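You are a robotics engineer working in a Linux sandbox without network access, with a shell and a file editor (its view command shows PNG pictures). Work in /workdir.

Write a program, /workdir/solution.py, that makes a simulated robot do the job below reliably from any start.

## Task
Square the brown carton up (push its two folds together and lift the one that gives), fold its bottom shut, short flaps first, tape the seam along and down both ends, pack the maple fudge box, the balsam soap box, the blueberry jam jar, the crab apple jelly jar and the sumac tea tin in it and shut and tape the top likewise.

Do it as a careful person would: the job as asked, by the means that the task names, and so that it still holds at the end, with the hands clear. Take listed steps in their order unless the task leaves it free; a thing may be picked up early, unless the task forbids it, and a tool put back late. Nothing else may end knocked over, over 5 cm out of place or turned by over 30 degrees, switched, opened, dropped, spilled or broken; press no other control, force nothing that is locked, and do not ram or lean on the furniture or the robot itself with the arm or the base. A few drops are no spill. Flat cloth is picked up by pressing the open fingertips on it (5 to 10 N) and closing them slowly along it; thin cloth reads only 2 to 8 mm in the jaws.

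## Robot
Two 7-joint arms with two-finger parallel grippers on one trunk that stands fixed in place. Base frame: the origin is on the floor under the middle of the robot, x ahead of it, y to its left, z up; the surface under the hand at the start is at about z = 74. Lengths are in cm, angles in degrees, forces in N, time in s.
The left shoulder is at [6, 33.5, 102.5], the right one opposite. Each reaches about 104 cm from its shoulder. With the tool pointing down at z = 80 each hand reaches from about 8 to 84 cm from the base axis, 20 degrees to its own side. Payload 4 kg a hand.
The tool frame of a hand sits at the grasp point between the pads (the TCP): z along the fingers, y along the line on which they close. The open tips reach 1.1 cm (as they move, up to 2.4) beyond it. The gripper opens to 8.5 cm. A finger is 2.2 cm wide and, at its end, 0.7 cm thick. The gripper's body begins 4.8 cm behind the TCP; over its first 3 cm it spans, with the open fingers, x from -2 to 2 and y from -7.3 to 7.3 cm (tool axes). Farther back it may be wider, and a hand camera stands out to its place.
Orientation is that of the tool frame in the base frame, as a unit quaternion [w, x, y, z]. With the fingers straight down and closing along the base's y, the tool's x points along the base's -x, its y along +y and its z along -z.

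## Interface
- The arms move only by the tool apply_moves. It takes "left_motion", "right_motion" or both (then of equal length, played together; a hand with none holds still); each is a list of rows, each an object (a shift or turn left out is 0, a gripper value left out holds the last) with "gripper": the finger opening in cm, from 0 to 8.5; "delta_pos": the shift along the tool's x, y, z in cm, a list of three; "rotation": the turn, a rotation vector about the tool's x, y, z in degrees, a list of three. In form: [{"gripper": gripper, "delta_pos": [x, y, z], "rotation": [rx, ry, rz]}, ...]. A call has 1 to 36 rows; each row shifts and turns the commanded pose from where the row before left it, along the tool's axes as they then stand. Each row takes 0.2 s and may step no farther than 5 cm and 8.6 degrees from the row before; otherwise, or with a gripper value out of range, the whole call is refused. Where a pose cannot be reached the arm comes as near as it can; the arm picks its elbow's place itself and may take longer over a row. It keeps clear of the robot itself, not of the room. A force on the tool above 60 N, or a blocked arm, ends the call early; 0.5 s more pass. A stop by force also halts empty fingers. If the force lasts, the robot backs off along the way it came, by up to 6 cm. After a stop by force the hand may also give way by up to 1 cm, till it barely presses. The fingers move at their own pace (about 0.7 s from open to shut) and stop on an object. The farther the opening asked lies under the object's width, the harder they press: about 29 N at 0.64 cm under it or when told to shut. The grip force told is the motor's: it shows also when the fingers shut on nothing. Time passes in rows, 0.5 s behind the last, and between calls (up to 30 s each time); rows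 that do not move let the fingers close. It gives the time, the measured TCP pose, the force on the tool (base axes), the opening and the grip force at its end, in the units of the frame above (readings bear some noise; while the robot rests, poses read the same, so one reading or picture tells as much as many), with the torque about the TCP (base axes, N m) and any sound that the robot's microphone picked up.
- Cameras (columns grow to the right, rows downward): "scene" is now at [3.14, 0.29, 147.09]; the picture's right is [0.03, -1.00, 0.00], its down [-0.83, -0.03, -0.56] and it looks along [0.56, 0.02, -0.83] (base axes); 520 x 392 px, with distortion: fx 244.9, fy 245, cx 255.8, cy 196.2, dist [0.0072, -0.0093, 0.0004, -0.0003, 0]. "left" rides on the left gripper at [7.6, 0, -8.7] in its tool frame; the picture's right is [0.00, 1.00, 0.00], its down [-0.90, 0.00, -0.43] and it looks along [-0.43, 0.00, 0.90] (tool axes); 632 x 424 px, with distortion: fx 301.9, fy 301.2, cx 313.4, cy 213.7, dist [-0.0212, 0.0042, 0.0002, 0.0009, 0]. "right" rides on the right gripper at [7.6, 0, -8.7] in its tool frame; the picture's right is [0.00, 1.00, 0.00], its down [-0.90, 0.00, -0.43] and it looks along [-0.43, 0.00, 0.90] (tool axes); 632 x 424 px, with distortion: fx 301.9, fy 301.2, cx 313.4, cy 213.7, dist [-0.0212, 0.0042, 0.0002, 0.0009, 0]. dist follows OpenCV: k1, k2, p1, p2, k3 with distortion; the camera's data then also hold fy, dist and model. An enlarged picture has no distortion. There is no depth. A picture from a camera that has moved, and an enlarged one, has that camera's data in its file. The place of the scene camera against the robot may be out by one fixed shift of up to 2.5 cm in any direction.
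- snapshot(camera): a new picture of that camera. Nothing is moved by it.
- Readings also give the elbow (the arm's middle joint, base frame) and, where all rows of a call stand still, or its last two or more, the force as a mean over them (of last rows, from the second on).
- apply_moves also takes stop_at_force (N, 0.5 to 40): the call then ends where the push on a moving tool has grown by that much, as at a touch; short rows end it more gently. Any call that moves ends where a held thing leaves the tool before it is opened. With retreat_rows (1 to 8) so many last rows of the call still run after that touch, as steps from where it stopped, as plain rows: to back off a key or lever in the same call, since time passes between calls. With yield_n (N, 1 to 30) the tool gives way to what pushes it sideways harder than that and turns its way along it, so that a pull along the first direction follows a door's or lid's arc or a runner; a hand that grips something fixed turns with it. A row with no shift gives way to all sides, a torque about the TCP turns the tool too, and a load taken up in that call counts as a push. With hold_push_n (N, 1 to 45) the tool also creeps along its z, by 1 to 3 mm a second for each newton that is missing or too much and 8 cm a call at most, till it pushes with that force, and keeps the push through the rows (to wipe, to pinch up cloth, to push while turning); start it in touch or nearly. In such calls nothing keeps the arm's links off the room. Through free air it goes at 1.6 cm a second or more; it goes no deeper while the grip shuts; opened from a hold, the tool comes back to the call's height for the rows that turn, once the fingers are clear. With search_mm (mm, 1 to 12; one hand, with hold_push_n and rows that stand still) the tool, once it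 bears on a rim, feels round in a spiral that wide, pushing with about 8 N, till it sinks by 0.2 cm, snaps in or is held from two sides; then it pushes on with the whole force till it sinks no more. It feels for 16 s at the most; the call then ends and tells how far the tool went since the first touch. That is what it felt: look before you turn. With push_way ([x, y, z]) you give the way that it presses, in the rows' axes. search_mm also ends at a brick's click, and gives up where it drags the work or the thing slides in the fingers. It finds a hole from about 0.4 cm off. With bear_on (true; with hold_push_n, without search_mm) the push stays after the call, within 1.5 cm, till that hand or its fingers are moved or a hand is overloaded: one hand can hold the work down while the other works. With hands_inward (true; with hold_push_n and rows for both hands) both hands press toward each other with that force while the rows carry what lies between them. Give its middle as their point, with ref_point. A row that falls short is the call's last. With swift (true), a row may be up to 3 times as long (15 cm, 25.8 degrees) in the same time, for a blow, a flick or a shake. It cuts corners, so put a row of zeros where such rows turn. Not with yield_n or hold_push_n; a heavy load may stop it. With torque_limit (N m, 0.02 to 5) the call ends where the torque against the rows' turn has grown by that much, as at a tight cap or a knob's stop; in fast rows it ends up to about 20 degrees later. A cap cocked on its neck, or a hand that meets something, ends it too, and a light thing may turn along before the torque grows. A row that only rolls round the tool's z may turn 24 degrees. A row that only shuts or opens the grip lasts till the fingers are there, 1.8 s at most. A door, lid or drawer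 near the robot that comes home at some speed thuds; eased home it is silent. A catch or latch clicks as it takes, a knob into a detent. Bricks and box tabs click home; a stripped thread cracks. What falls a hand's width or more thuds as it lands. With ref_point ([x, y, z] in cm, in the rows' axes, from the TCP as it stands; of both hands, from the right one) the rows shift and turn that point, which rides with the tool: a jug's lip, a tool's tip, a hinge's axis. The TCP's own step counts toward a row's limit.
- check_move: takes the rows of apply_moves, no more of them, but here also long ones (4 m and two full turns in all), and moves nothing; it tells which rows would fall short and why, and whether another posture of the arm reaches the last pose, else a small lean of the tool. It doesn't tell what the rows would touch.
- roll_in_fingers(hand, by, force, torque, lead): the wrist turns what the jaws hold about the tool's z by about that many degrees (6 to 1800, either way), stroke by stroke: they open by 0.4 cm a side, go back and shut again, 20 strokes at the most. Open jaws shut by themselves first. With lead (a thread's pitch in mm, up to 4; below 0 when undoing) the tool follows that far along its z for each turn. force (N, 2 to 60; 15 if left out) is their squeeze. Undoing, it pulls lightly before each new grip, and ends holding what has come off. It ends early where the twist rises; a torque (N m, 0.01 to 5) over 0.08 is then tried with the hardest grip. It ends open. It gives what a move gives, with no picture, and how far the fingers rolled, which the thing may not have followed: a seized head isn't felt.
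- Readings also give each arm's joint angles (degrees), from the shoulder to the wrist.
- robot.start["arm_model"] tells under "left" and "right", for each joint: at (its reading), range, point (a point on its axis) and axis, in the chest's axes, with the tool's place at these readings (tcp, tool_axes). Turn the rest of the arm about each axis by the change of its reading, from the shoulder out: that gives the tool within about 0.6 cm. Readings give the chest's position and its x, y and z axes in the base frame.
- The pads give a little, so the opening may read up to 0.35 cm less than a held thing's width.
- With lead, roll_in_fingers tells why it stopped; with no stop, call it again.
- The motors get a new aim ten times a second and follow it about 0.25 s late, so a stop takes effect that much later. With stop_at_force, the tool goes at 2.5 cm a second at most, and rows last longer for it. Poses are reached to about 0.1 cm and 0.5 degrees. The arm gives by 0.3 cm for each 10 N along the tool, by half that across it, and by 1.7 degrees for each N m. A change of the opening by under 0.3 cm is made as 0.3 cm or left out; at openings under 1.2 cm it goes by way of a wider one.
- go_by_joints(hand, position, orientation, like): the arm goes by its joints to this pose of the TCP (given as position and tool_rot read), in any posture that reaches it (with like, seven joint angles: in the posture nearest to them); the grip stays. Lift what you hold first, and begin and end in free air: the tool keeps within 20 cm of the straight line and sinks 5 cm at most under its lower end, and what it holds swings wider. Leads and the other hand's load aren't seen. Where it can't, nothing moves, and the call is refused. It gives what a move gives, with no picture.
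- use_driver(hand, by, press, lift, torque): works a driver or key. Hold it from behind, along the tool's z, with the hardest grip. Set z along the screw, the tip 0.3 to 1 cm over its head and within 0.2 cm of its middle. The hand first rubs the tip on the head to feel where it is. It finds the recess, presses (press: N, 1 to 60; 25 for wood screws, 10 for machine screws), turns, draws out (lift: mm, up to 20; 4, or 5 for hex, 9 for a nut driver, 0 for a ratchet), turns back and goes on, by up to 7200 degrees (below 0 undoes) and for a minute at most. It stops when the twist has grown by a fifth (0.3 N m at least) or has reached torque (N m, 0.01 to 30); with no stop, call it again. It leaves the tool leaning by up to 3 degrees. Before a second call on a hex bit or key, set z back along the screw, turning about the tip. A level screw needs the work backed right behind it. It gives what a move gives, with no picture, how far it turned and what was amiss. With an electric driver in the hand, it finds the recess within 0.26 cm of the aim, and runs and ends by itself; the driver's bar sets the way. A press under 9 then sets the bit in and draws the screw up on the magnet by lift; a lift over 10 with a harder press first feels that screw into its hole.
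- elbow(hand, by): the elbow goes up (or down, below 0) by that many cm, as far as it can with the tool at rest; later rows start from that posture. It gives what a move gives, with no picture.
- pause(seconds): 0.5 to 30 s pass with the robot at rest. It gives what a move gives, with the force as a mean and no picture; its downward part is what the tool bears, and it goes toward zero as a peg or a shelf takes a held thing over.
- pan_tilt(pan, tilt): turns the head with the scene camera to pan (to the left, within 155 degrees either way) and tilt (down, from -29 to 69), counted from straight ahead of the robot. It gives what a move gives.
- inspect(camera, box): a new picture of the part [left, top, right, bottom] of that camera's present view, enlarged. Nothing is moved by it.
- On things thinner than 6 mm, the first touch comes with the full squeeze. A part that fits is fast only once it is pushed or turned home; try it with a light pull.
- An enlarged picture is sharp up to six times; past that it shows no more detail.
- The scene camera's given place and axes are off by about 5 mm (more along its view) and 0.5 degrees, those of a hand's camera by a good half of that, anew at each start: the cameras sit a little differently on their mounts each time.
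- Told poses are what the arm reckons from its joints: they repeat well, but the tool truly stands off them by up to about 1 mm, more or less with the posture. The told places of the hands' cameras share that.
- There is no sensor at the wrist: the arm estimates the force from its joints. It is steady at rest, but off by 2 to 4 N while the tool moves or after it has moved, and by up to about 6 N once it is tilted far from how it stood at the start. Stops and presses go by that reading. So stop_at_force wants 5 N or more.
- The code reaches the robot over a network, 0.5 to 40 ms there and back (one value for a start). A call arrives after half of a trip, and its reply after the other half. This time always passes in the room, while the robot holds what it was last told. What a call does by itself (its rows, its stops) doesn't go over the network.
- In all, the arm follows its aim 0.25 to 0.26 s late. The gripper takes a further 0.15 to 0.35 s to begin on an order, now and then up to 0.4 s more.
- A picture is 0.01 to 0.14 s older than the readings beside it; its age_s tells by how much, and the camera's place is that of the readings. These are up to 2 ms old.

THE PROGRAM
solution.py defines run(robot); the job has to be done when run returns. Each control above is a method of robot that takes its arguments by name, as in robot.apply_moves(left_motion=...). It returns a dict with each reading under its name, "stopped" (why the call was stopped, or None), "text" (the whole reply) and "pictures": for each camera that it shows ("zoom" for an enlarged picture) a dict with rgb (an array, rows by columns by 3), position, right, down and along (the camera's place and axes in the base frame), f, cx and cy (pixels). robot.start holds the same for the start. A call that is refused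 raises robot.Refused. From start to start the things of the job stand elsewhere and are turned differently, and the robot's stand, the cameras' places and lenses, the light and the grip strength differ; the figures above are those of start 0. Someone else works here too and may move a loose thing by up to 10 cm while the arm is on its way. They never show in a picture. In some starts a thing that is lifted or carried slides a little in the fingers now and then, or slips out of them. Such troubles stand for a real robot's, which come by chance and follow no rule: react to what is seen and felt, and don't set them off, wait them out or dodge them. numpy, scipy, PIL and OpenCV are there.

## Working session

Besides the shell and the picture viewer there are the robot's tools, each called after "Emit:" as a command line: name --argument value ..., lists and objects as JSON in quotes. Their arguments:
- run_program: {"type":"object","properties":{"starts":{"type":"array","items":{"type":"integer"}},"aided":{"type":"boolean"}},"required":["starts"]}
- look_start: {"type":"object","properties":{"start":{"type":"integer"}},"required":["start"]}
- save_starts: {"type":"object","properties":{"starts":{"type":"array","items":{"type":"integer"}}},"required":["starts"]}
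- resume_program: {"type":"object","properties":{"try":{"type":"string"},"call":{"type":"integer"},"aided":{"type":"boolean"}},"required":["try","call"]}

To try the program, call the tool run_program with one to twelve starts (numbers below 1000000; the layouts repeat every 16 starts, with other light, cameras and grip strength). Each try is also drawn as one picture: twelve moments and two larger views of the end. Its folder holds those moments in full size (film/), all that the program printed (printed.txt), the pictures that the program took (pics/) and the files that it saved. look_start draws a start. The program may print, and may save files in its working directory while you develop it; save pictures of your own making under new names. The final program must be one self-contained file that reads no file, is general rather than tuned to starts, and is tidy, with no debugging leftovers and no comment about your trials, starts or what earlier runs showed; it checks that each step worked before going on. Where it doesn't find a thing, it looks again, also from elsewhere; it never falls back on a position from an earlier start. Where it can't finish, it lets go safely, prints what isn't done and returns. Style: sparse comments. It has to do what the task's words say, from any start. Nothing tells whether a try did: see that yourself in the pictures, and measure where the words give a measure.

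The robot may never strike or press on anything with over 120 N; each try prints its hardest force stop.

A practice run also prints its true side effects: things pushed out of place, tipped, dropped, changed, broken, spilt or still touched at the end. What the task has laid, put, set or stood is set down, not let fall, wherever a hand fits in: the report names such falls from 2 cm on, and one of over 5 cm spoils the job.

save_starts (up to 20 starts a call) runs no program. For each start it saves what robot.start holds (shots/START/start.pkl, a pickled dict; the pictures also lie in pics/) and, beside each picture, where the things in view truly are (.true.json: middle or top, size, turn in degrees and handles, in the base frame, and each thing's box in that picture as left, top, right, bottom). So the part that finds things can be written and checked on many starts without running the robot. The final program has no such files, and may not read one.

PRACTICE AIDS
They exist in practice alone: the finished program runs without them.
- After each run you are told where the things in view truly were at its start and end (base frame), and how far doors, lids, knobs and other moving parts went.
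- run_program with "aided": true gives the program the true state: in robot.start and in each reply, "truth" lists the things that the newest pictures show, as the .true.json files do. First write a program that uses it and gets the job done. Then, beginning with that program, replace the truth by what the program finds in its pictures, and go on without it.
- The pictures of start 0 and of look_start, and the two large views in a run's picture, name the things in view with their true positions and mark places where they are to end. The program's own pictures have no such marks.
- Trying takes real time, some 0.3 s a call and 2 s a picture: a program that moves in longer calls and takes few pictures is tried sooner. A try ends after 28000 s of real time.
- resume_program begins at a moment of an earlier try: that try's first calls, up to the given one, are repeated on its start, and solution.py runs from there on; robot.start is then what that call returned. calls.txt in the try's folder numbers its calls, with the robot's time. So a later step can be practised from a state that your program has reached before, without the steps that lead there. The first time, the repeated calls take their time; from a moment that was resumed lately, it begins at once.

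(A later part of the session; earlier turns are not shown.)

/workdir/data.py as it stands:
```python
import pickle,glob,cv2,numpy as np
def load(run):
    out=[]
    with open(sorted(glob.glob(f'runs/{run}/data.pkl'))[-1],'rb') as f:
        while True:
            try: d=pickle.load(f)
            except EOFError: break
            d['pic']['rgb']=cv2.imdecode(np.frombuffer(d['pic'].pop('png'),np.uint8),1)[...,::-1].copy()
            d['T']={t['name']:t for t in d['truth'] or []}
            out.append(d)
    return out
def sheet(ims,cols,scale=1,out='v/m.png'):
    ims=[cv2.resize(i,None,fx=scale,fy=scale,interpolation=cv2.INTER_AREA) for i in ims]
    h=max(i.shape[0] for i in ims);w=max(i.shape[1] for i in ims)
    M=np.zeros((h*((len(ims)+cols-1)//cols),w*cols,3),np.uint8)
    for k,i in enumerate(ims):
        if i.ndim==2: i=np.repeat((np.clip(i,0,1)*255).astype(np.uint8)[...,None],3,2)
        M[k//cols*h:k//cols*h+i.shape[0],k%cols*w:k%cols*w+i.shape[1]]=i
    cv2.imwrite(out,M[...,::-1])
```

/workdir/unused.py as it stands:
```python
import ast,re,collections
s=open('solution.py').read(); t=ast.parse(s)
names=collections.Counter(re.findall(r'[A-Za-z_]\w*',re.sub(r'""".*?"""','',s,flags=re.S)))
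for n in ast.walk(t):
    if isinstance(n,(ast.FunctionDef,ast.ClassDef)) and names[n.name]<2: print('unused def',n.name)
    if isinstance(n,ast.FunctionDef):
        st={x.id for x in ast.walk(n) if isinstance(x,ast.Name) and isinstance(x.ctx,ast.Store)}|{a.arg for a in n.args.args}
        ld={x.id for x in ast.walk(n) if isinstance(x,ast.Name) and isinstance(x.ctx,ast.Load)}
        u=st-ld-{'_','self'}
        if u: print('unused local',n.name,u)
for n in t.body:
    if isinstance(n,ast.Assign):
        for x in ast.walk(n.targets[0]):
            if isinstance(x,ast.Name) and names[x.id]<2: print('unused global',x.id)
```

View /workdir/v/m.png

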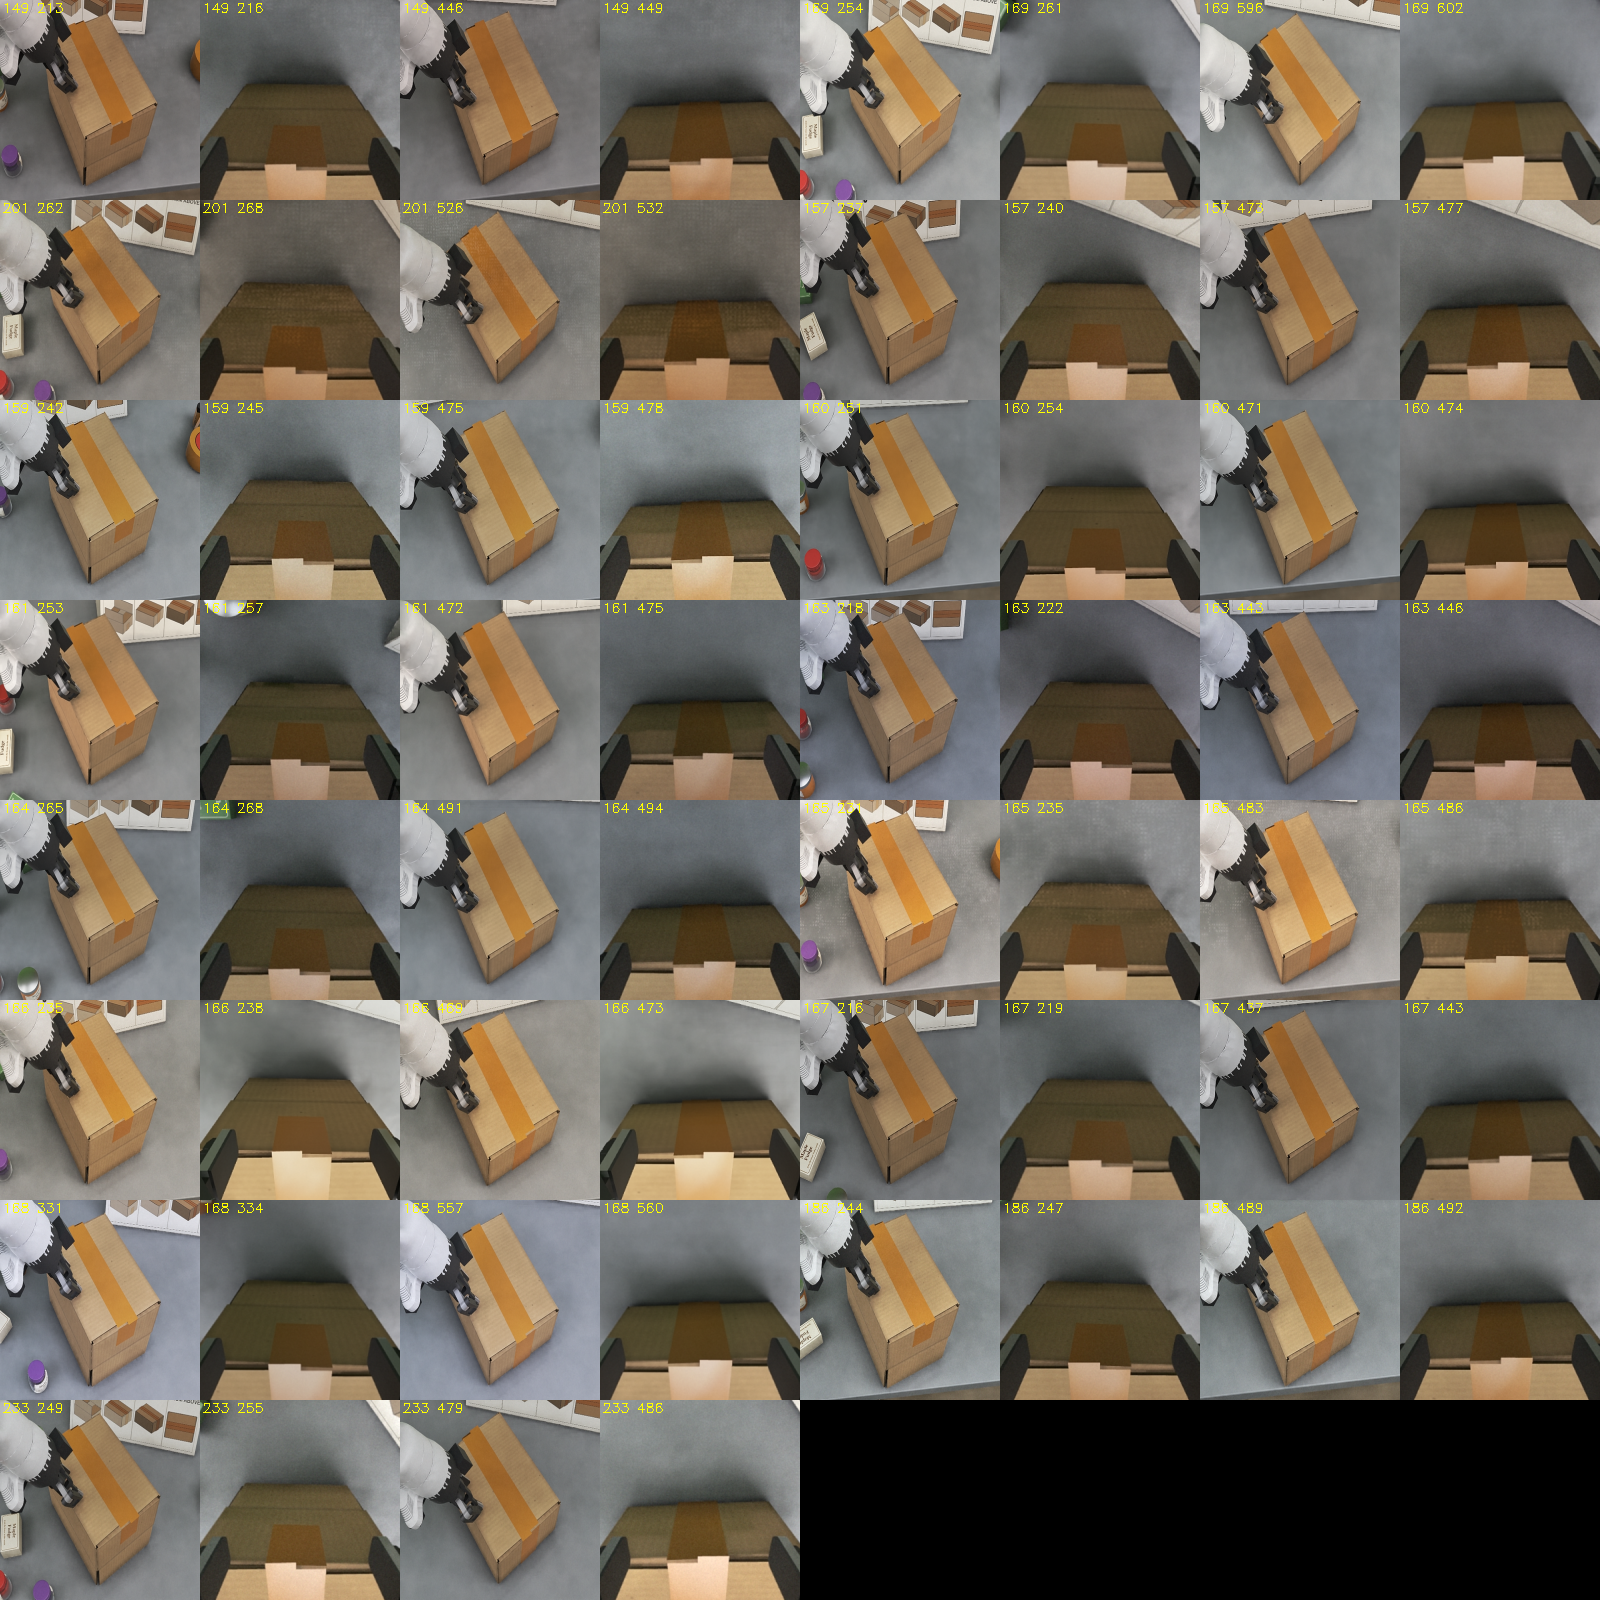

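```bash
cd /workdir && for d in runs/104_* runs/100_*; do echo "== $d $(wc -l < $d/calls.txt)"; cut -c1-200 $d/printed.txt | head -12; done; ls runs/104_start165
```

```text
== runs/104_start157 434
Once more: the carton slipped from the hands.
The carton is packed and taped.
== runs/104_start159 438
Once more: the tape gun slipped out.
The carton is packed and taped.
== runs/104_start160 433
The carton is packed and taped.
== runs/104_start161 434
The carton is packed and taped.
== runs/104_start163 404
The carton is packed and taped.
== runs/104_start164 451
Once more: the carton slipped from the hands.
The carton is packed and taped.
== runs/104_start165 444
The carton is packed and taped.
== runs/104_start166 432
The carton is packed and taped.
== runs/104_start167 401
The carton is packed and taped.
== runs/104_start168 514
Once more: the tape gun slipped out.
The carton is packed and taped.
== runs/104_start186 452
The carton is packed and taped.
== runs/104_start233 441
The carton is packed and taped.
== runs/100_start149 408
The carton is packed and taped.
== runs/100_start169 555
Once more: the right arm falls short.
The carton is packed and taped.
== runs/100_start201 488
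The carton is packed and taped.
calls.txt
film
film.png
pics
printed.txt
solution.py
```

```bash
cd /workdir && head -5 runs/104_start165/calls.txt | cut -c1-300; echo; for d in runs/104_* runs/100_*; do echo "== $d"; grep -n -i -E "slip|left the|leaves|thud|lost|drop" $d/calls.txt | cut -c1-220; done; grep -n "def pack" -A95 solution.py | cut -c1-160 | head -190
```

```text
1 2.8 s go_by_joints
2 5.4 s go_by_joints
3 8.0 s go_by_joints
4 10.4 s go_by_joints
5 11.6 s pan_tilt

== runs/104_start157
== runs/104_start159
== runs/104_start160
== runs/104_start161
== runs/104_start163
== runs/104_start164
== runs/104_start165
== runs/104_start166
== runs/104_start167
== runs/104_start168
== runs/104_start186
== runs/104_start233
== runs/100_start149
== runs/100_start169
== runs/100_start201
1298:    def pack(self):
1299-        """The boxes go to the ends, where the short flaps dip in, and the tall things across the middle."""
1300-        slots = ((-7.25, 0, 0, 12), (7.75, 0, 180, 12), (1.0, 0, 180, 12), (-1.0, -5.4, 90, 22), (-1.0, 5.4, -90, 22))
1301-        for name, slot in zip(GOODS, slots):
1302-            for _ in range(6):
1303-                self.put_in(name, *slot)
1304-                if name in self.packed:
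1305-                    break
1306-                self.find_goods()
1307-            self.expect(name in self.packed, 'the %s is not packed' % name)
1308-
1309-    # Squaring the carton up
1310-
1311-    def shift_flat(self, by):
1312-        hands, flat = self.hands, self.flat
1313-        hands.drag('right', touching(flat.at(z=1.1), UP, leaning(-flat.l, 10), 8.5), 8.5, flat.l * by)
1314-        hands.park('right')
1315-        self.flat = self.eyes.seek(self.eyes.flat_from_above, 'the flat carton')
1316-
1317-    def square(self):
1318-        hands, gap = self.hands, 5.0
1319-
1320-        def edge(p, out, lean):
1321-            R = leaning(out, lean)
1322-            return p - R[:, 2] * tip_reach(gap) + R[:, 0] * 1.1, R
1323-
1324-        def fingers(angle, push, rise=0.0):
1325-            """The fingertips' inner edges lie in the two folds, pushed together by a little more than fits."""
1326-            flat, tube = self.flat, self.tube_spot()
1327-            bottom = Spot(flat.at(l=8.5), flat.yaw).toward(tube, 1 - cosd(angle))
1328-            lean = np.interp(angle, [50, 90], [9, 20])
1329-            l = bottom.l
1330-            left = bottom.at(0, 12 - push + np.interp(angle, [50, 90], [0, 0.4]), 0.42 + 2.2 * (sind(lean) - sind(9)))
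1331-            right = bottom.at(0, -12 - WIDE * cosd(angle) + push, 0.38 + WIDE * sind(angle) + rise)
1332-            return {'left': edge(left, l, lean), 'right': edge(right, -l, np.interp(angle, [0, 60], [15, 20]))}
1333-
1334-        def through(*stages):
1335-            return {h: [stage[h] for stage in stages] for h in HANDS}
1336-
1337-        def above(by):
1338-            return {h: (p + (UP - X * np.clip(p[0] / 20 - 3, 0, 0.6) * (by > 5)) * by, R)
1339-                    for h, (p, R) in fingers(2, -1).items()}
1340-
1341-        def come():
1342-            found = self.eyes.seek(self.eyes.flat_from_above, 'the flat carton')
1343-            if not found.near(self.flat, 1, 2):
1344-                self.flat = found
1345-                self.block(self.flat, TALL / 2 + FLAP, (LONG + WIDE) / 2, TABLE + 1.3)
1346-                self.make_room()
1347-            if self.shift_needed() > 0.5:
1348-                self.shift_flat(self.shift_needed())
1349-            plan = through(above(17), above(0), fingers(45, 0), fingers(90, 0))
1350-            for hand in HANDS:
1351-                hands.travel(hand, plan[hand], gap=8.5)
1352-            found = self.eyes.flat(self.flat)
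1353-            self.expect(found and found.near(self.flat, 1.5, 4), 'the carton has moved', Miss)
1354-            self.flat = found
1355-            hands.go(**above(2.5), grip={h: gap for h in HANDS})
1356-            self.expect(hands.move(**above(0), step=0.8, stop_at_force=10), 'a hand came down on the carton', Miss)
1357-            self.expect_still(self.eyes.flat_from_above(), self.flat)
1358-
1359-        self.retry(come)
1360-        free = {h: hands.force(h) for h in HANDS}
1361-
1362-        def pushing():
1363-            return sum(SIDE[h] * (hands.force(h) - free[h]) @ self.flat.l for h in HANDS) / 2
1364-
1365-        hands.go(**through(fingers(2, 0.3), fingers(2, 0.3, 1.5), fingers(2, 0.9, 1.5)), step=0.35)
1366-        preload = [8, 15, 30, 60, 90], [0.9, 0.75, 0.4, 0.2, 0.15]
1367-        hands.go(**through(*(fingers(a, np.interp(a, *preload)) for a in range(10, 36, 5))), step=0.7)
1368-        self.expect(1 < pushing() < 17, 'the carton does not open')
1369-        hands.go(**through(*(fingers(a, np.interp(a, *preload)) for a in range(40, 91, 5))), step=1.2)
1370-        tube = self.tube_spot()
1371-        self.tube = Spot(tube.at(z=HALF_WIDE), tube.yaw)
1372-
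1373-    def lock(self):
1374-        """Folds the left short flap of the bottom in, which keeps the tube square, while the right hand holds it."""
1375-        hands, tube = self.hands, self.tube
1376-        top = tube.c[2] + HALF_WIDE
1377-        self.block(tube, TALL / 2 + FLAP, HALF_LONG, top)
1378-
1379-        def on_top(l, side, height, gap):
1380-            return touching(tube.at(0, l, HALF_WIDE + height), UP, leaning(side * tube.l, 20), gap)
1381-
1382-        def press(hand, l, gap, newtons):
1383-            hands.go(**{hand: [on_top(l, SIDE[hand], 2.5, gap), on_top(l, SIDE[hand], 0.3, gap)]}, step=2,
1384-                     grip={hand: gap})
1385-            height = hands.bear(hand, newtons) - on_top(l, SIDE[hand], 0, gap)[0][2]
1386-            self.expect(abs(height) < 1, 'the carton is not squared')
1387-
1388-        hands.go(right=shifted(hands.aim['right'], -UP * 0.5), step=0.3)
1389-        corner = hands.aim['right'][0][2]
1390-        hands.move(right=hands.aim['right'], rest=5, hold_push_n=14, bear_on=True)
1391-        hands.settle('right')
1392-        self.expect(hands.pose('right')[0][2] > corner - 1.5, 'the carton slipped from the right hand')
1393-        p, R = hands.aim['left']
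```

```bash
cd /workdir && grep -n "def put_in" -B75 -A45 solution.py | cut -c1-160; cat crop.py; for d in runs/104_*; do echo "$d: $(ls $d/pics | grep left | sed 's/_left.*//' | sort -u | tr '\n' ' ')"; done
```

```text
1194-        for side, lean, askew in itertools.product((1, -1), (-25, 0, 25), (-45, 45)):
1195-            p, R = spot.c + level, leaning(side * spot.s, lean)
1196-            end = place + level, rot(UP, np.degrees(np.arctan2(y, x)) + askew - spot.yaw) @ R
1197-            yield {'left': [(p - R[:, 2] * 14, R), (p, R), (p + UP * 9, R)] + self.down_to(end),
1198-                   'cost': 8 + self.crowding(name, (p, R)) + self.crowding(name, end)}
1199-
1200-    def down_to(self, pose):
1201-        return [shifted(pose, UP * height) for height in (9, 5.5, -0.4)]
1202-
1203-    def pick(self, name, lean, onward):
1204-        """Takes a good and gives its way onward, or None after a miss. One that has fallen over is stood up first."""
1205-        hands, width = self.hands, GOODS[name][1]
1206-        for _ in range(6):
1207-            spot = self.goods[name]
1208-            ways = [*self.standing_up(name), *self.fetching(name)] if spot.tipped else self.grasps(name, lean, onward)
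1209-            path = self.best(list(ways))['left']
1210-            if 'box' in name and self.room_round(name, path[1]) < 0.3:
1211-                self.draw_box_clear(name, path[1])
1212-                break
1213-            hands.travel('left', path, gap=8.5)
1214-            found = self.eyes.good(name, self.goods)
1215-            if not found:
1216-                break
1217-            self.goods[name] = found
1218-            if found.tipped != spot.tipped or not found.near(spot, 3, 15):
1219-                continue
1220-            pose = path[1][0] + found.c - spot.c, rot(UP, found.yaw - spot.yaw) @ path[1][1]
1221-            hands.go(left=shifted(pose, UP * 8), grip={'left': width + 2})
1222-            if hands.move(left=pose, step=1.5, stop_at_force=12):
1223-                hands.grip(left=width - 0.5)
1224-            if not hands.holds('left') or abs(hands.gap('left') - width) > 0.5:
1225-                hands.grip(left=width + 2)
1226-                hands.go(left=shifted(hands.aim['left'], UP * 10))
1227-                break
1228-            way = [shifted(pose, UP * 9)] + path[3:]
1229-            if not spot.tipped:
1230-                return way
1231-            if not self.put_down(name, way):
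1232-                break
1233-        return None
1234-
1235-    def place(self, name, over, down):
1236-        """Carries a good over and feels its way down. What cannot be set down there goes back to where it stood."""
1237-        hands, (_, width, height) = self.hands, GOODS[name]
1238-        start, there = hands.aim['left'], False
1239-        if hands.move(left=over + down[:1], laden=True):
1240-            # A good that has slid in the fingers touches down early.
1241-            there = hands.feel_down('left', down[1:]) < min(5.4, height - 0.2) and hands.holds('left')
1242-            if there or not hands.holds('left'):
1243-                hands.grip(left=width + 1)
1244-            up = [pose for pose in down[::-1] if pose[0][2] > hands.aim['left'][0][2] + 1]
1245-            hands.move(left=up or down[0], step=2)
1246-        if hands.holds('left'):
1247-            level = max(hands.aim['left'][0][2] + 2, over[-1][0][2])
1248-            hands.move(left=[(at_height(p, level), R) for p, R in (hands.aim['left'], start)], laden=True)
1249-            hands.feel_down('left', [shifted(start, -UP * 0.4)])
1250-            hands.grip(left=width + 1.5)
1251-            hands.go(left=shifted(hands.aim['left'], UP * 10))
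1252-        return there
1253-
1254-    def put_down(self, name, way):
1255-        there = self.place(name, way[:2], way[2:])
1256-        if there:
1257-            self.hands.go(left=shifted(way[-1], UP * 11))
1258-            self.goods[name] = Spot(at_height(way[-1][0], TABLE), self.goods[name].yaw)
1259-        return there
1260-
1261-    def set_aside(self, name):
1262-        def onward(pose):
1263-            return self.down_to((self.free_places(name)[0] + UP * self.grasp_height(name), pose[1]))
1264-
1265-        way = self.pick(name, 12, onward)
1266-        if not (way and self.put_down(name, way)):
1267-            self.find_goods()
1268-
1269:    def put_in(self, name, s, l, side, lean):
1270-        """s and l are the place along and across the seam; the camera's side and the lean keep the hand inside."""
1271-        box = self.find_carton()
1272-        if not box.near(self.work, 3, 8):
1273-            box = self.retry(lambda: self.take_by_flap(lambda box: []))
1274-            self.let_flap_go()
1275-            self.hands.park('right')
1276-        inward = frame(box.yaw + side)[0]
1277-        floor = TABLE + CARD + (0.4 if abs(s) > 3 else 0)
1278-        end, rim = at_height(box.at(s, l), floor + self.grasp_height(name)), ON_BOTTOM + FLAP - floor
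1279-        down = [(end + inward * shy + UP * height, leaning(inward, lean * part)) for shy, height, part in (
1280-            (2, rim + 4, 0.2), (1.5, rim - 3, 0.5), (0, 8, 1), (0, -0.4, 1))]
1281-
1282-        def onward(pose):
1283-            high = at_height(pose[0], down[0][0][2]) - X * max(0, pose[0][0] - 60) * 0.5
1284-            return [(high, pose[1])] + down
1285-
1286-        way = self.pick(name, lean, onward)
1287-        if way:
1288-            there = self.place(name, way[:2], down)
1289-            if norm(self.hands.aim['left'][0] - down[0][0]) > 2:
1290-                self.hands.travel('left', down[:1])
1291-            self.hands.grip(left=8.5)
1292-            found = self.eyes.in_carton(name, box, self.packed)
1293-            if found or there:
1294-                self.packed[name] = found or Spot(end, box.yaw)
1295-                del self.goods[name]
1296-        self.hands.park('left')
1297-
1298-    def pack(self):
1299-        """The boxes go to the ends, where the short flaps dip in, and the tall things across the middle."""
1300-        slots = ((-7.25, 0, 0, 12), (7.75, 0, 180, 12), (1.0, 0, 180, 12), (-1.0, -5.4, 90, 22), (-1.0, 5.4, -90, 22))
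1301-        for name, slot in zip(GOODS, slots):
1302-            for _ in range(6):
1303-                self.put_in(name, *slot)
1304-                if name in self.packed:
1305-                    break
1306-                self.find_goods()
1307-            self.expect(name in self.packed, 'the %s is not packed' % name)
1308-
1309-    # Squaring the carton up
1310-
1311-    def shift_flat(self, by):
1312-        hands, flat = self.hands, self.flat
1313-        hands.drag('right', touching(flat.at(z=1.1), UP, leaning(-flat.l, 10), 8.5), 8.5, flat.l * by)
1314-        hands.park('right')
import sys,glob
from PIL import Image, ImageDraw
# crop.py run pattern cols scale [l t r b]
run,pat,cols,scale=sys.argv[1],sys.argv[2],int(sys.argv[3]),float(sys.argv[4])
box=list(map(int,sys.argv[5:9])) if len(sys.argv)>8 else None
run=sorted(glob.glob('runs/*'))[-1] if run=='last' else sorted(glob.glob(f'runs/{run}*'))[-1]
sl=slice(None)
if '@' in pat:
    pat,s=pat.split('@'); sl=slice(*[int(x) if x else None for x in s.split(':')])
fs=[f for f in sorted(glob.glob(f'{run}/{pat}')) if '/000_' not in f][sl]
ims=[]
for f in fs:
    im=Image.open(f).convert('RGB')
    if box: im=im.crop(box)
    im=im.resize((int(im.width*scale),int(im.height*scale)),Image.LANCZOS)
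    ImageDraw.Draw(im).text((3,3),f.split('/')[-1],fill=(255,255,0)); ims.append(im)
w=max(i.width for i in ims);h=max(i.height for i in ims)
M=Image.new('RGB',(w*min(cols,len(ims)),h*((len(ims)+cols-1)//cols)))
for k,i in enumerate(ims): M.paste(i,((k%cols)*w,(k//cols)*h))
M.save('v/m.png'); print(run,len(ims),M.size)
runs/104_start157: 000 014 017 034 036 053 077 290 300 306 316 321 331 338 346 352 362 370 380 
runs/104_start159: 000 014 017 035 044 294 304 309 316 325 335 340 350 357 367 375 385 
runs/104_start160: 000 013 016 033 037 051 067 099 303 313 318 328 335 345 352 362 370 380 
runs/104_start161: 000 013 016 036 040 055 069 082 107 305 315 321 331 336 346 353 363 370 380 
runs/104_start163: 000 014 017 034 036 057 271 281 287 297 304 313 323 333 341 351 
runs/104_start164: 000 013 016 033 035 050 066 079 092 115 322 331 338 348 353 362 370 380 387 397 
runs/104_start165: 000 014 017 034 037 052 076 283 291 298 307 314 324 329 339 346 354 364 374 381 391 
runs/104_start166: 000 014 017 034 036 048 063 082 289 296 302 312 319 328 334 343 351 360 369 379 
runs/104_start167: 000 013 016 033 035 055 269 279 285 295 300 310 317 327 334 344 
runs/104_start168: 000 014 017 034 038 055 069 090 382 391 398 410 420 425 434 441 450 457 466 
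runs/104_start186: 000 013 016 033 037 051 065 088 296 306 312 322 327 337 344 354 363 372 
runs/104_start233: 000 012 015 032 034 049 066 100 308 317 324 333 341 350 359 369 375 385 
```

```bash
cd /workdir && python3 crop.py 104_start157 'pics/*left.png@-12:' 4 0.65 && cp v/m.png v/p157.png && python3 crop.py 104_start159 'pics/*left.png@-12:' 4 0.65 && cp v/m.png v/p159.png && python3 crop.py 104_start165 'pics/*left.png@-14:' 4 0.65 && cp v/m.png v/p165.png && python3 crop.py 104_start166 'pics/*left.png@-12:' 4 0.65 && cp v/m.png v/p166.png && python3 crop.py 104_start168 'pics/*left.png@-11:' 4 0.65 && cp v/m.png v/p168.png
```

```text
runs/104_start157 12 (1640, 825)
runs/104_start159 12 (1640, 825)
runs/104_start165 14 (1640, 1100)
runs/104_start166 12 (1640, 825)
runs/104_start168 11 (1640, 825)
```

View /workdir/v/p157.png

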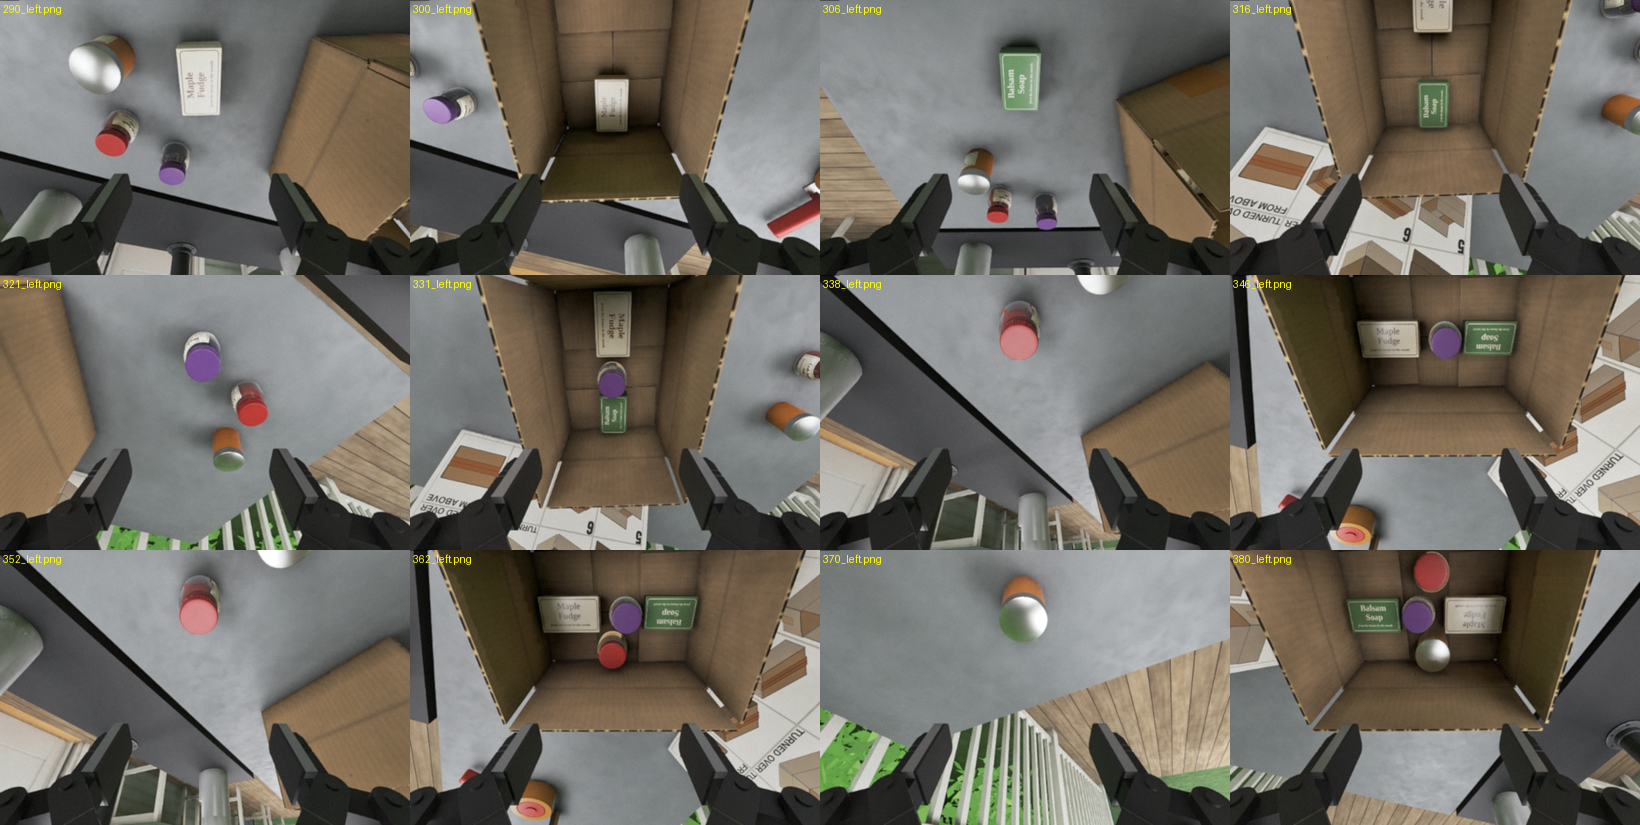

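View /workdir/v/p159.png

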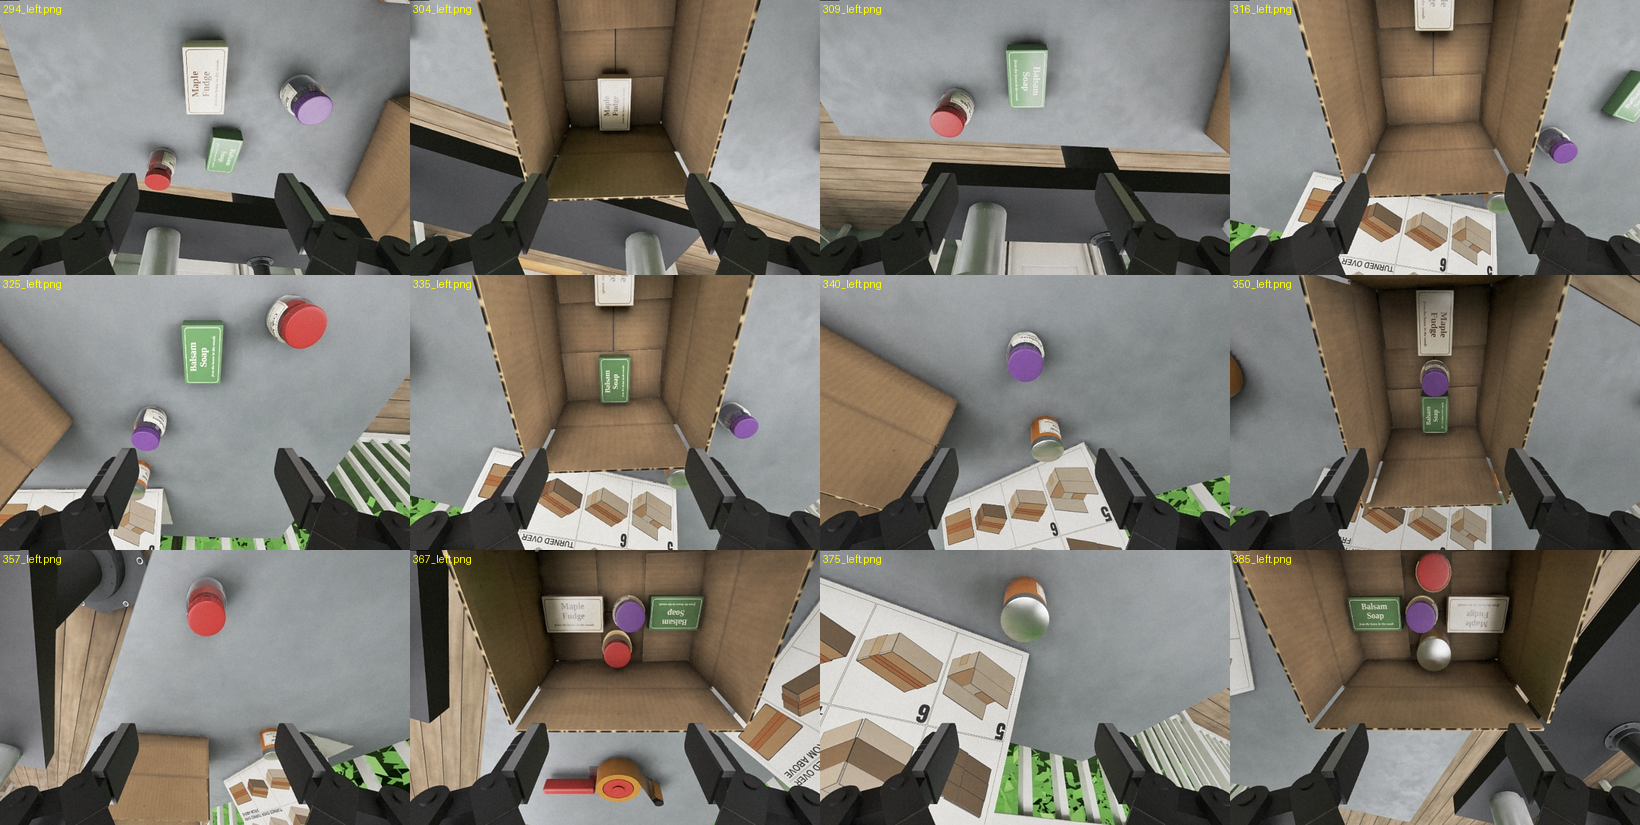

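View /workdir/v/p165.png

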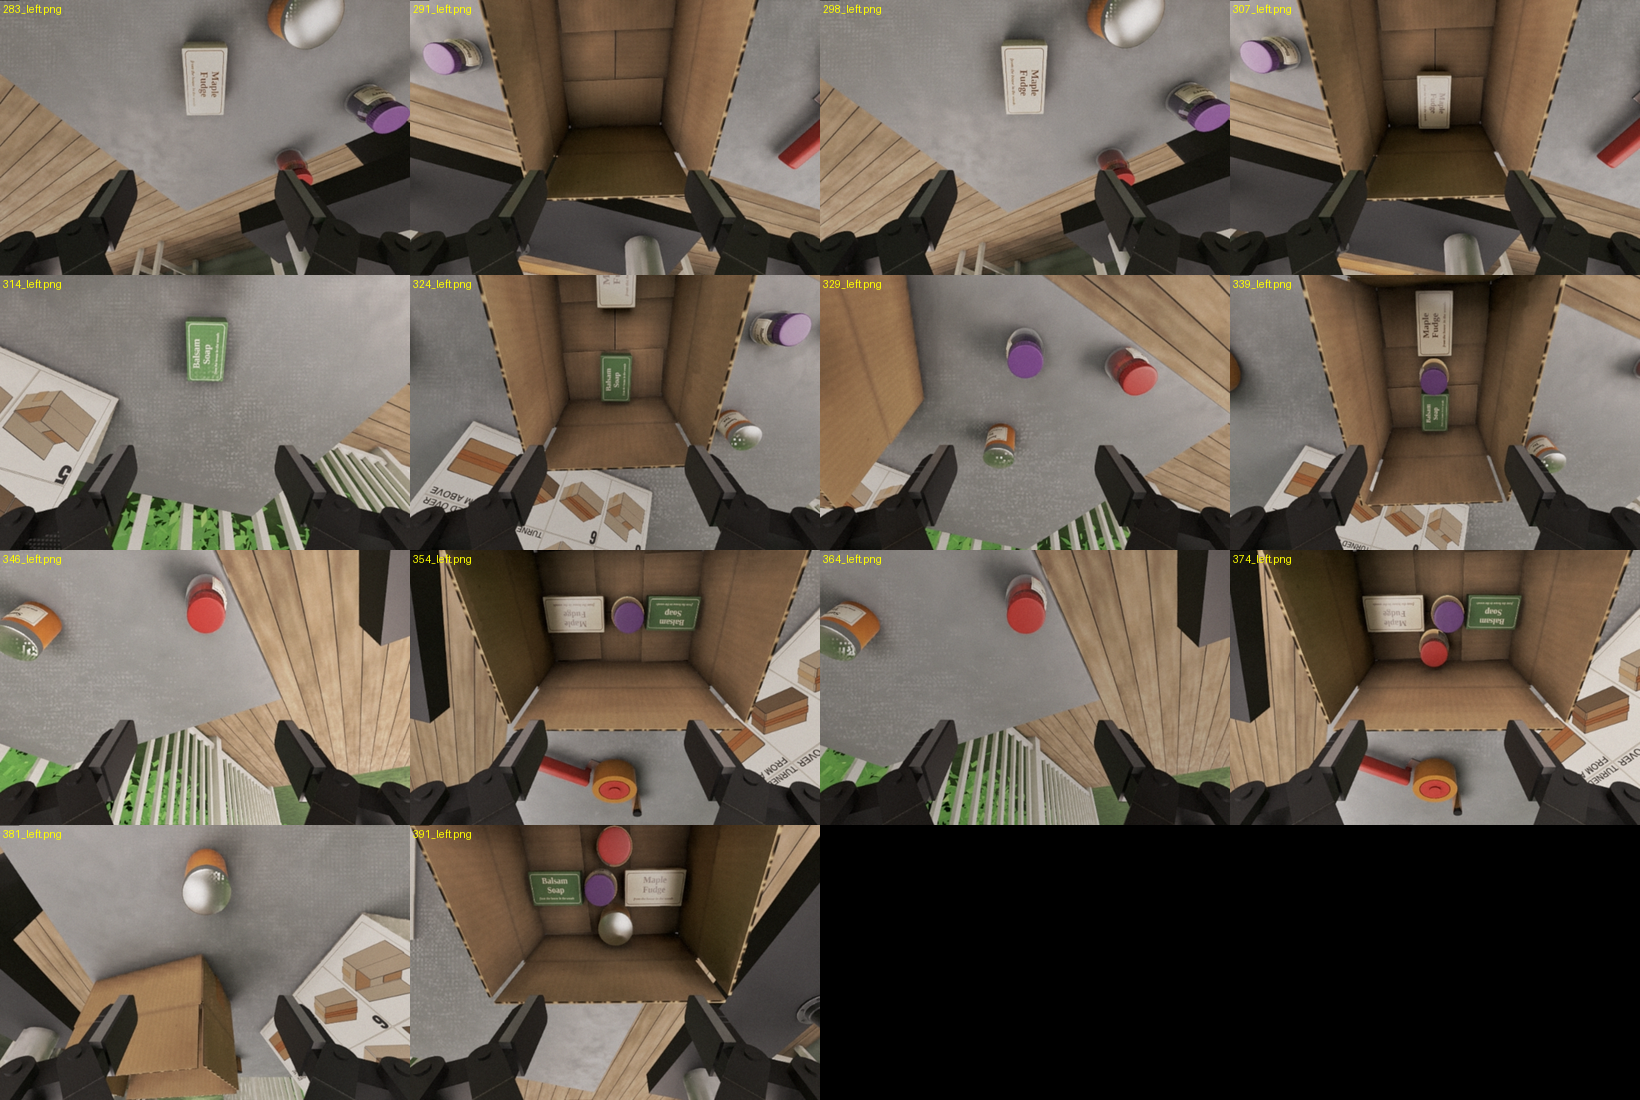

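View /workdir/v/p166.png

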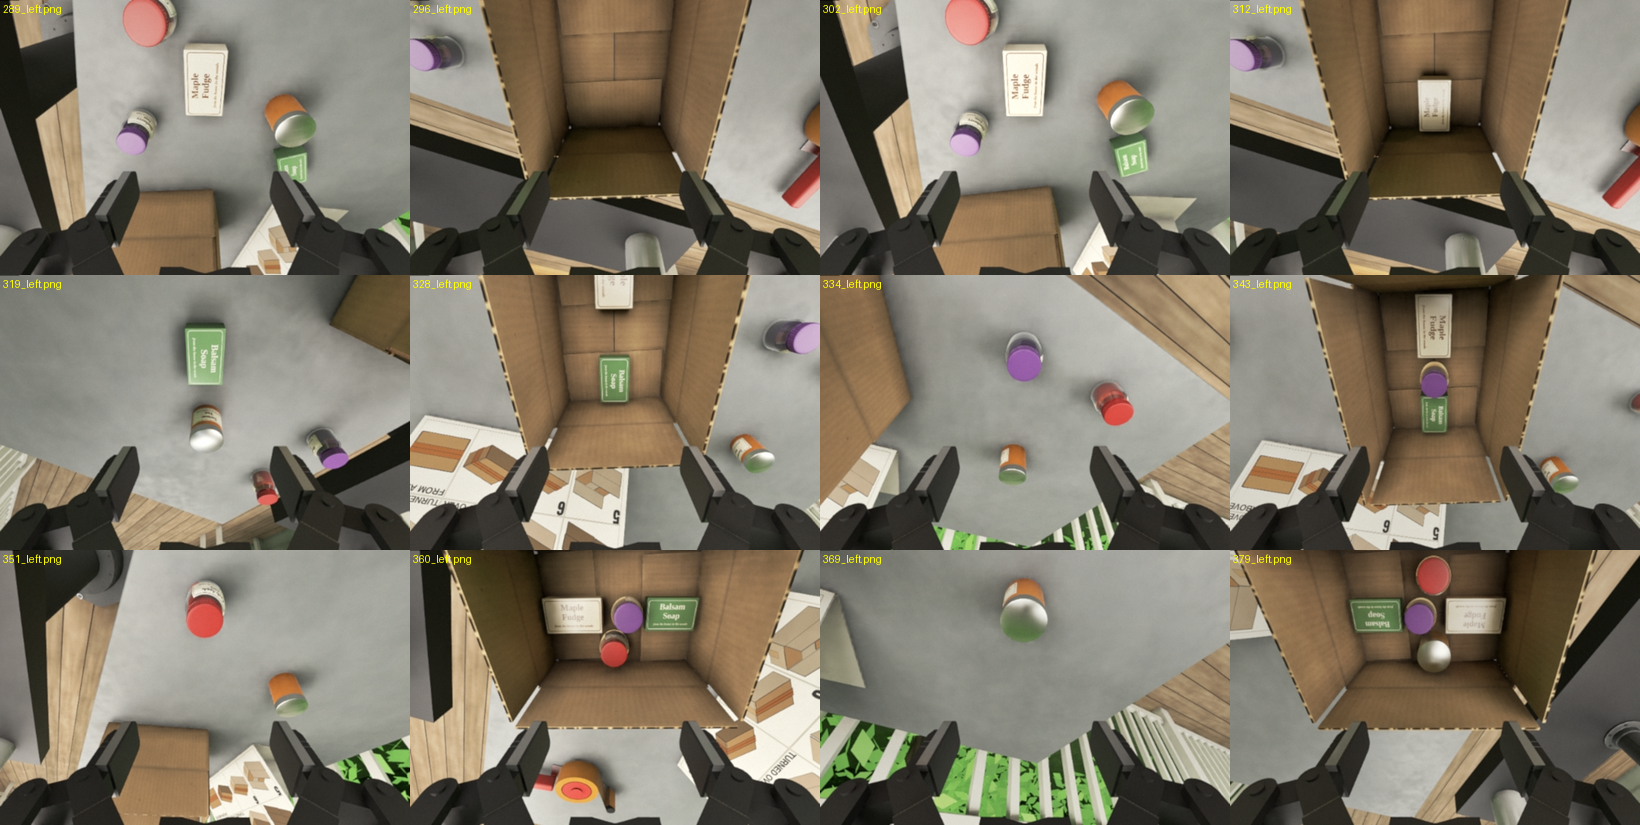

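View /workdir/v/p168.png

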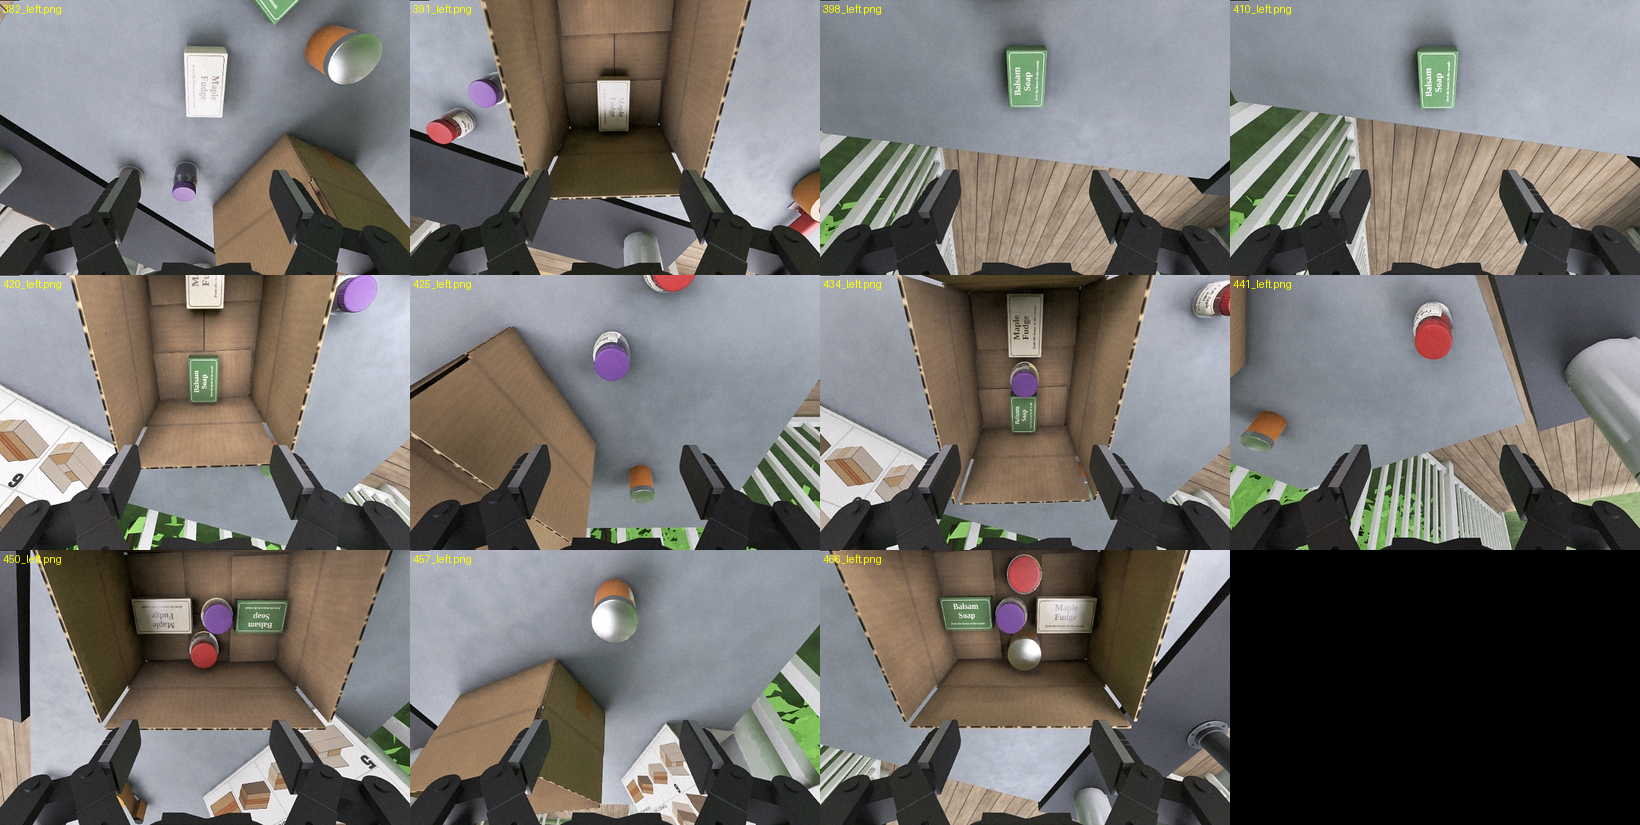

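```bash
cd /workdir && for d in runs/100_*; do echo "$d: $(ls $d/pics | grep left | sed 's/_left.*//' | sort -u | tr '\n' ' ')"; done
python3 - <<'E'
import glob,cv2
from data import sheet
ims=[]
for d in sorted(glob.glob('runs/100_*')+glob.glob('runs/104_*')):
    f=sorted(glob.glob(d+'/pics/*left.png'))[-1]
    im=cv2.resize(cv2.imread(f)[...,::-1][0:280,116:516],(320,224),interpolation=cv2.INTER_AREA).copy()
    cv2.putText(im,d[-3:],(2,14),0,0.5,(255,255,0),1); ims.append(im)
sheet(ims,5)
E
for d in runs/100_* runs/104_*; do cmp -s $d/solution.py solution.py || echo "differs $d"; done; grep -n -E "open\(|truth|pickle|imwrite|\.save\(" solution.py; python3 unused.py
```

```text
runs/100_start149: 000 013 016 033 036 060 265 275 281 294 304 309 319 326 336 345 354 
runs/100_start169: 000 013 016 033 035 050 066 099 308 318 323 333 340 349 358 365 373 384 394 401 410 
runs/100_start201: 000 011 014 031 033 045 059 075 107 319 329 335 345 353 362 371 380 387 396 
unused def run
```

View /workdir/v/m.png

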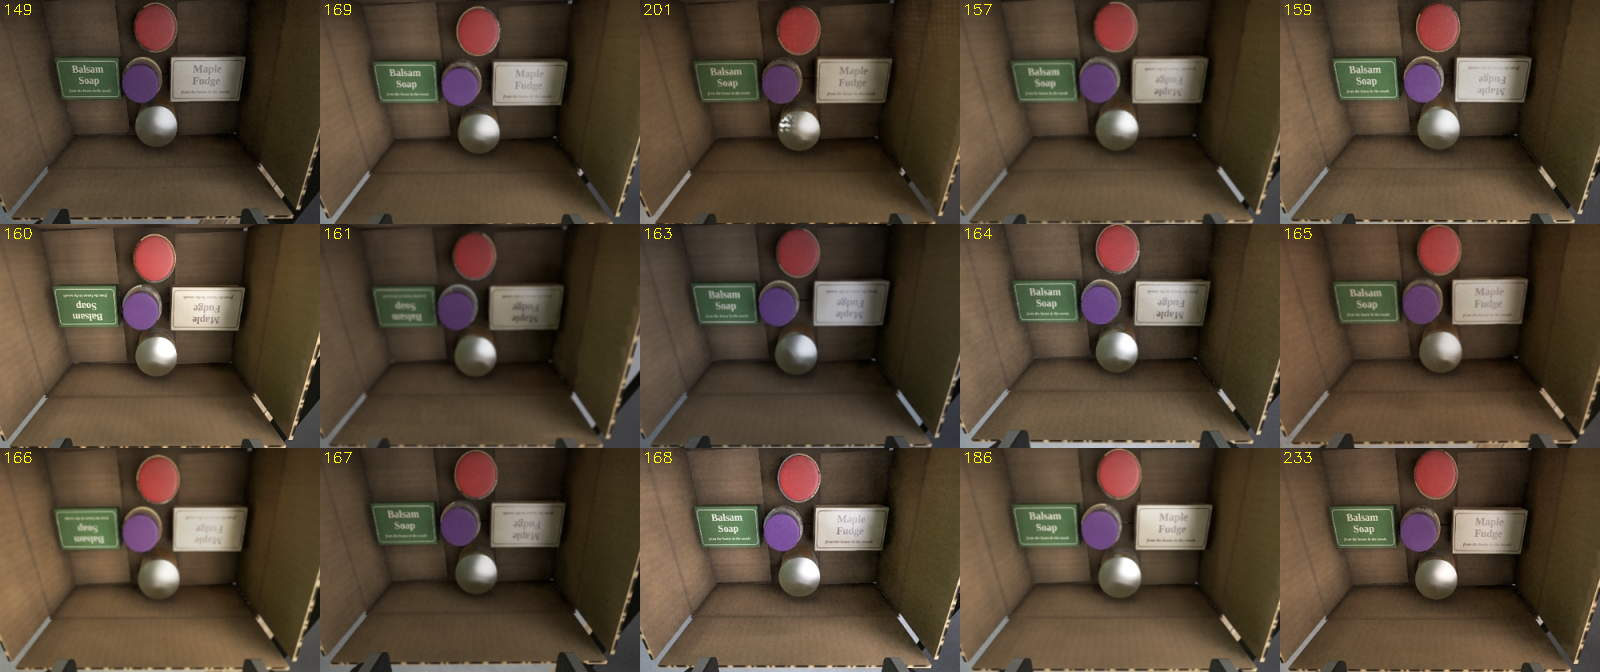

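```bash
cd /workdir && python3 crop.py 100_start149 'pics/*left.png@-11:' 6 0.42 && cp v/m.png v/p149.png && python3 crop.py 100_start169 'pics/*left.png@-13:' 6 0.42 && cp v/m.png v/p169.png
```

```text
runs/100_start149 11 (1590, 356)
runs/100_start169 13 (1590, 534)
```

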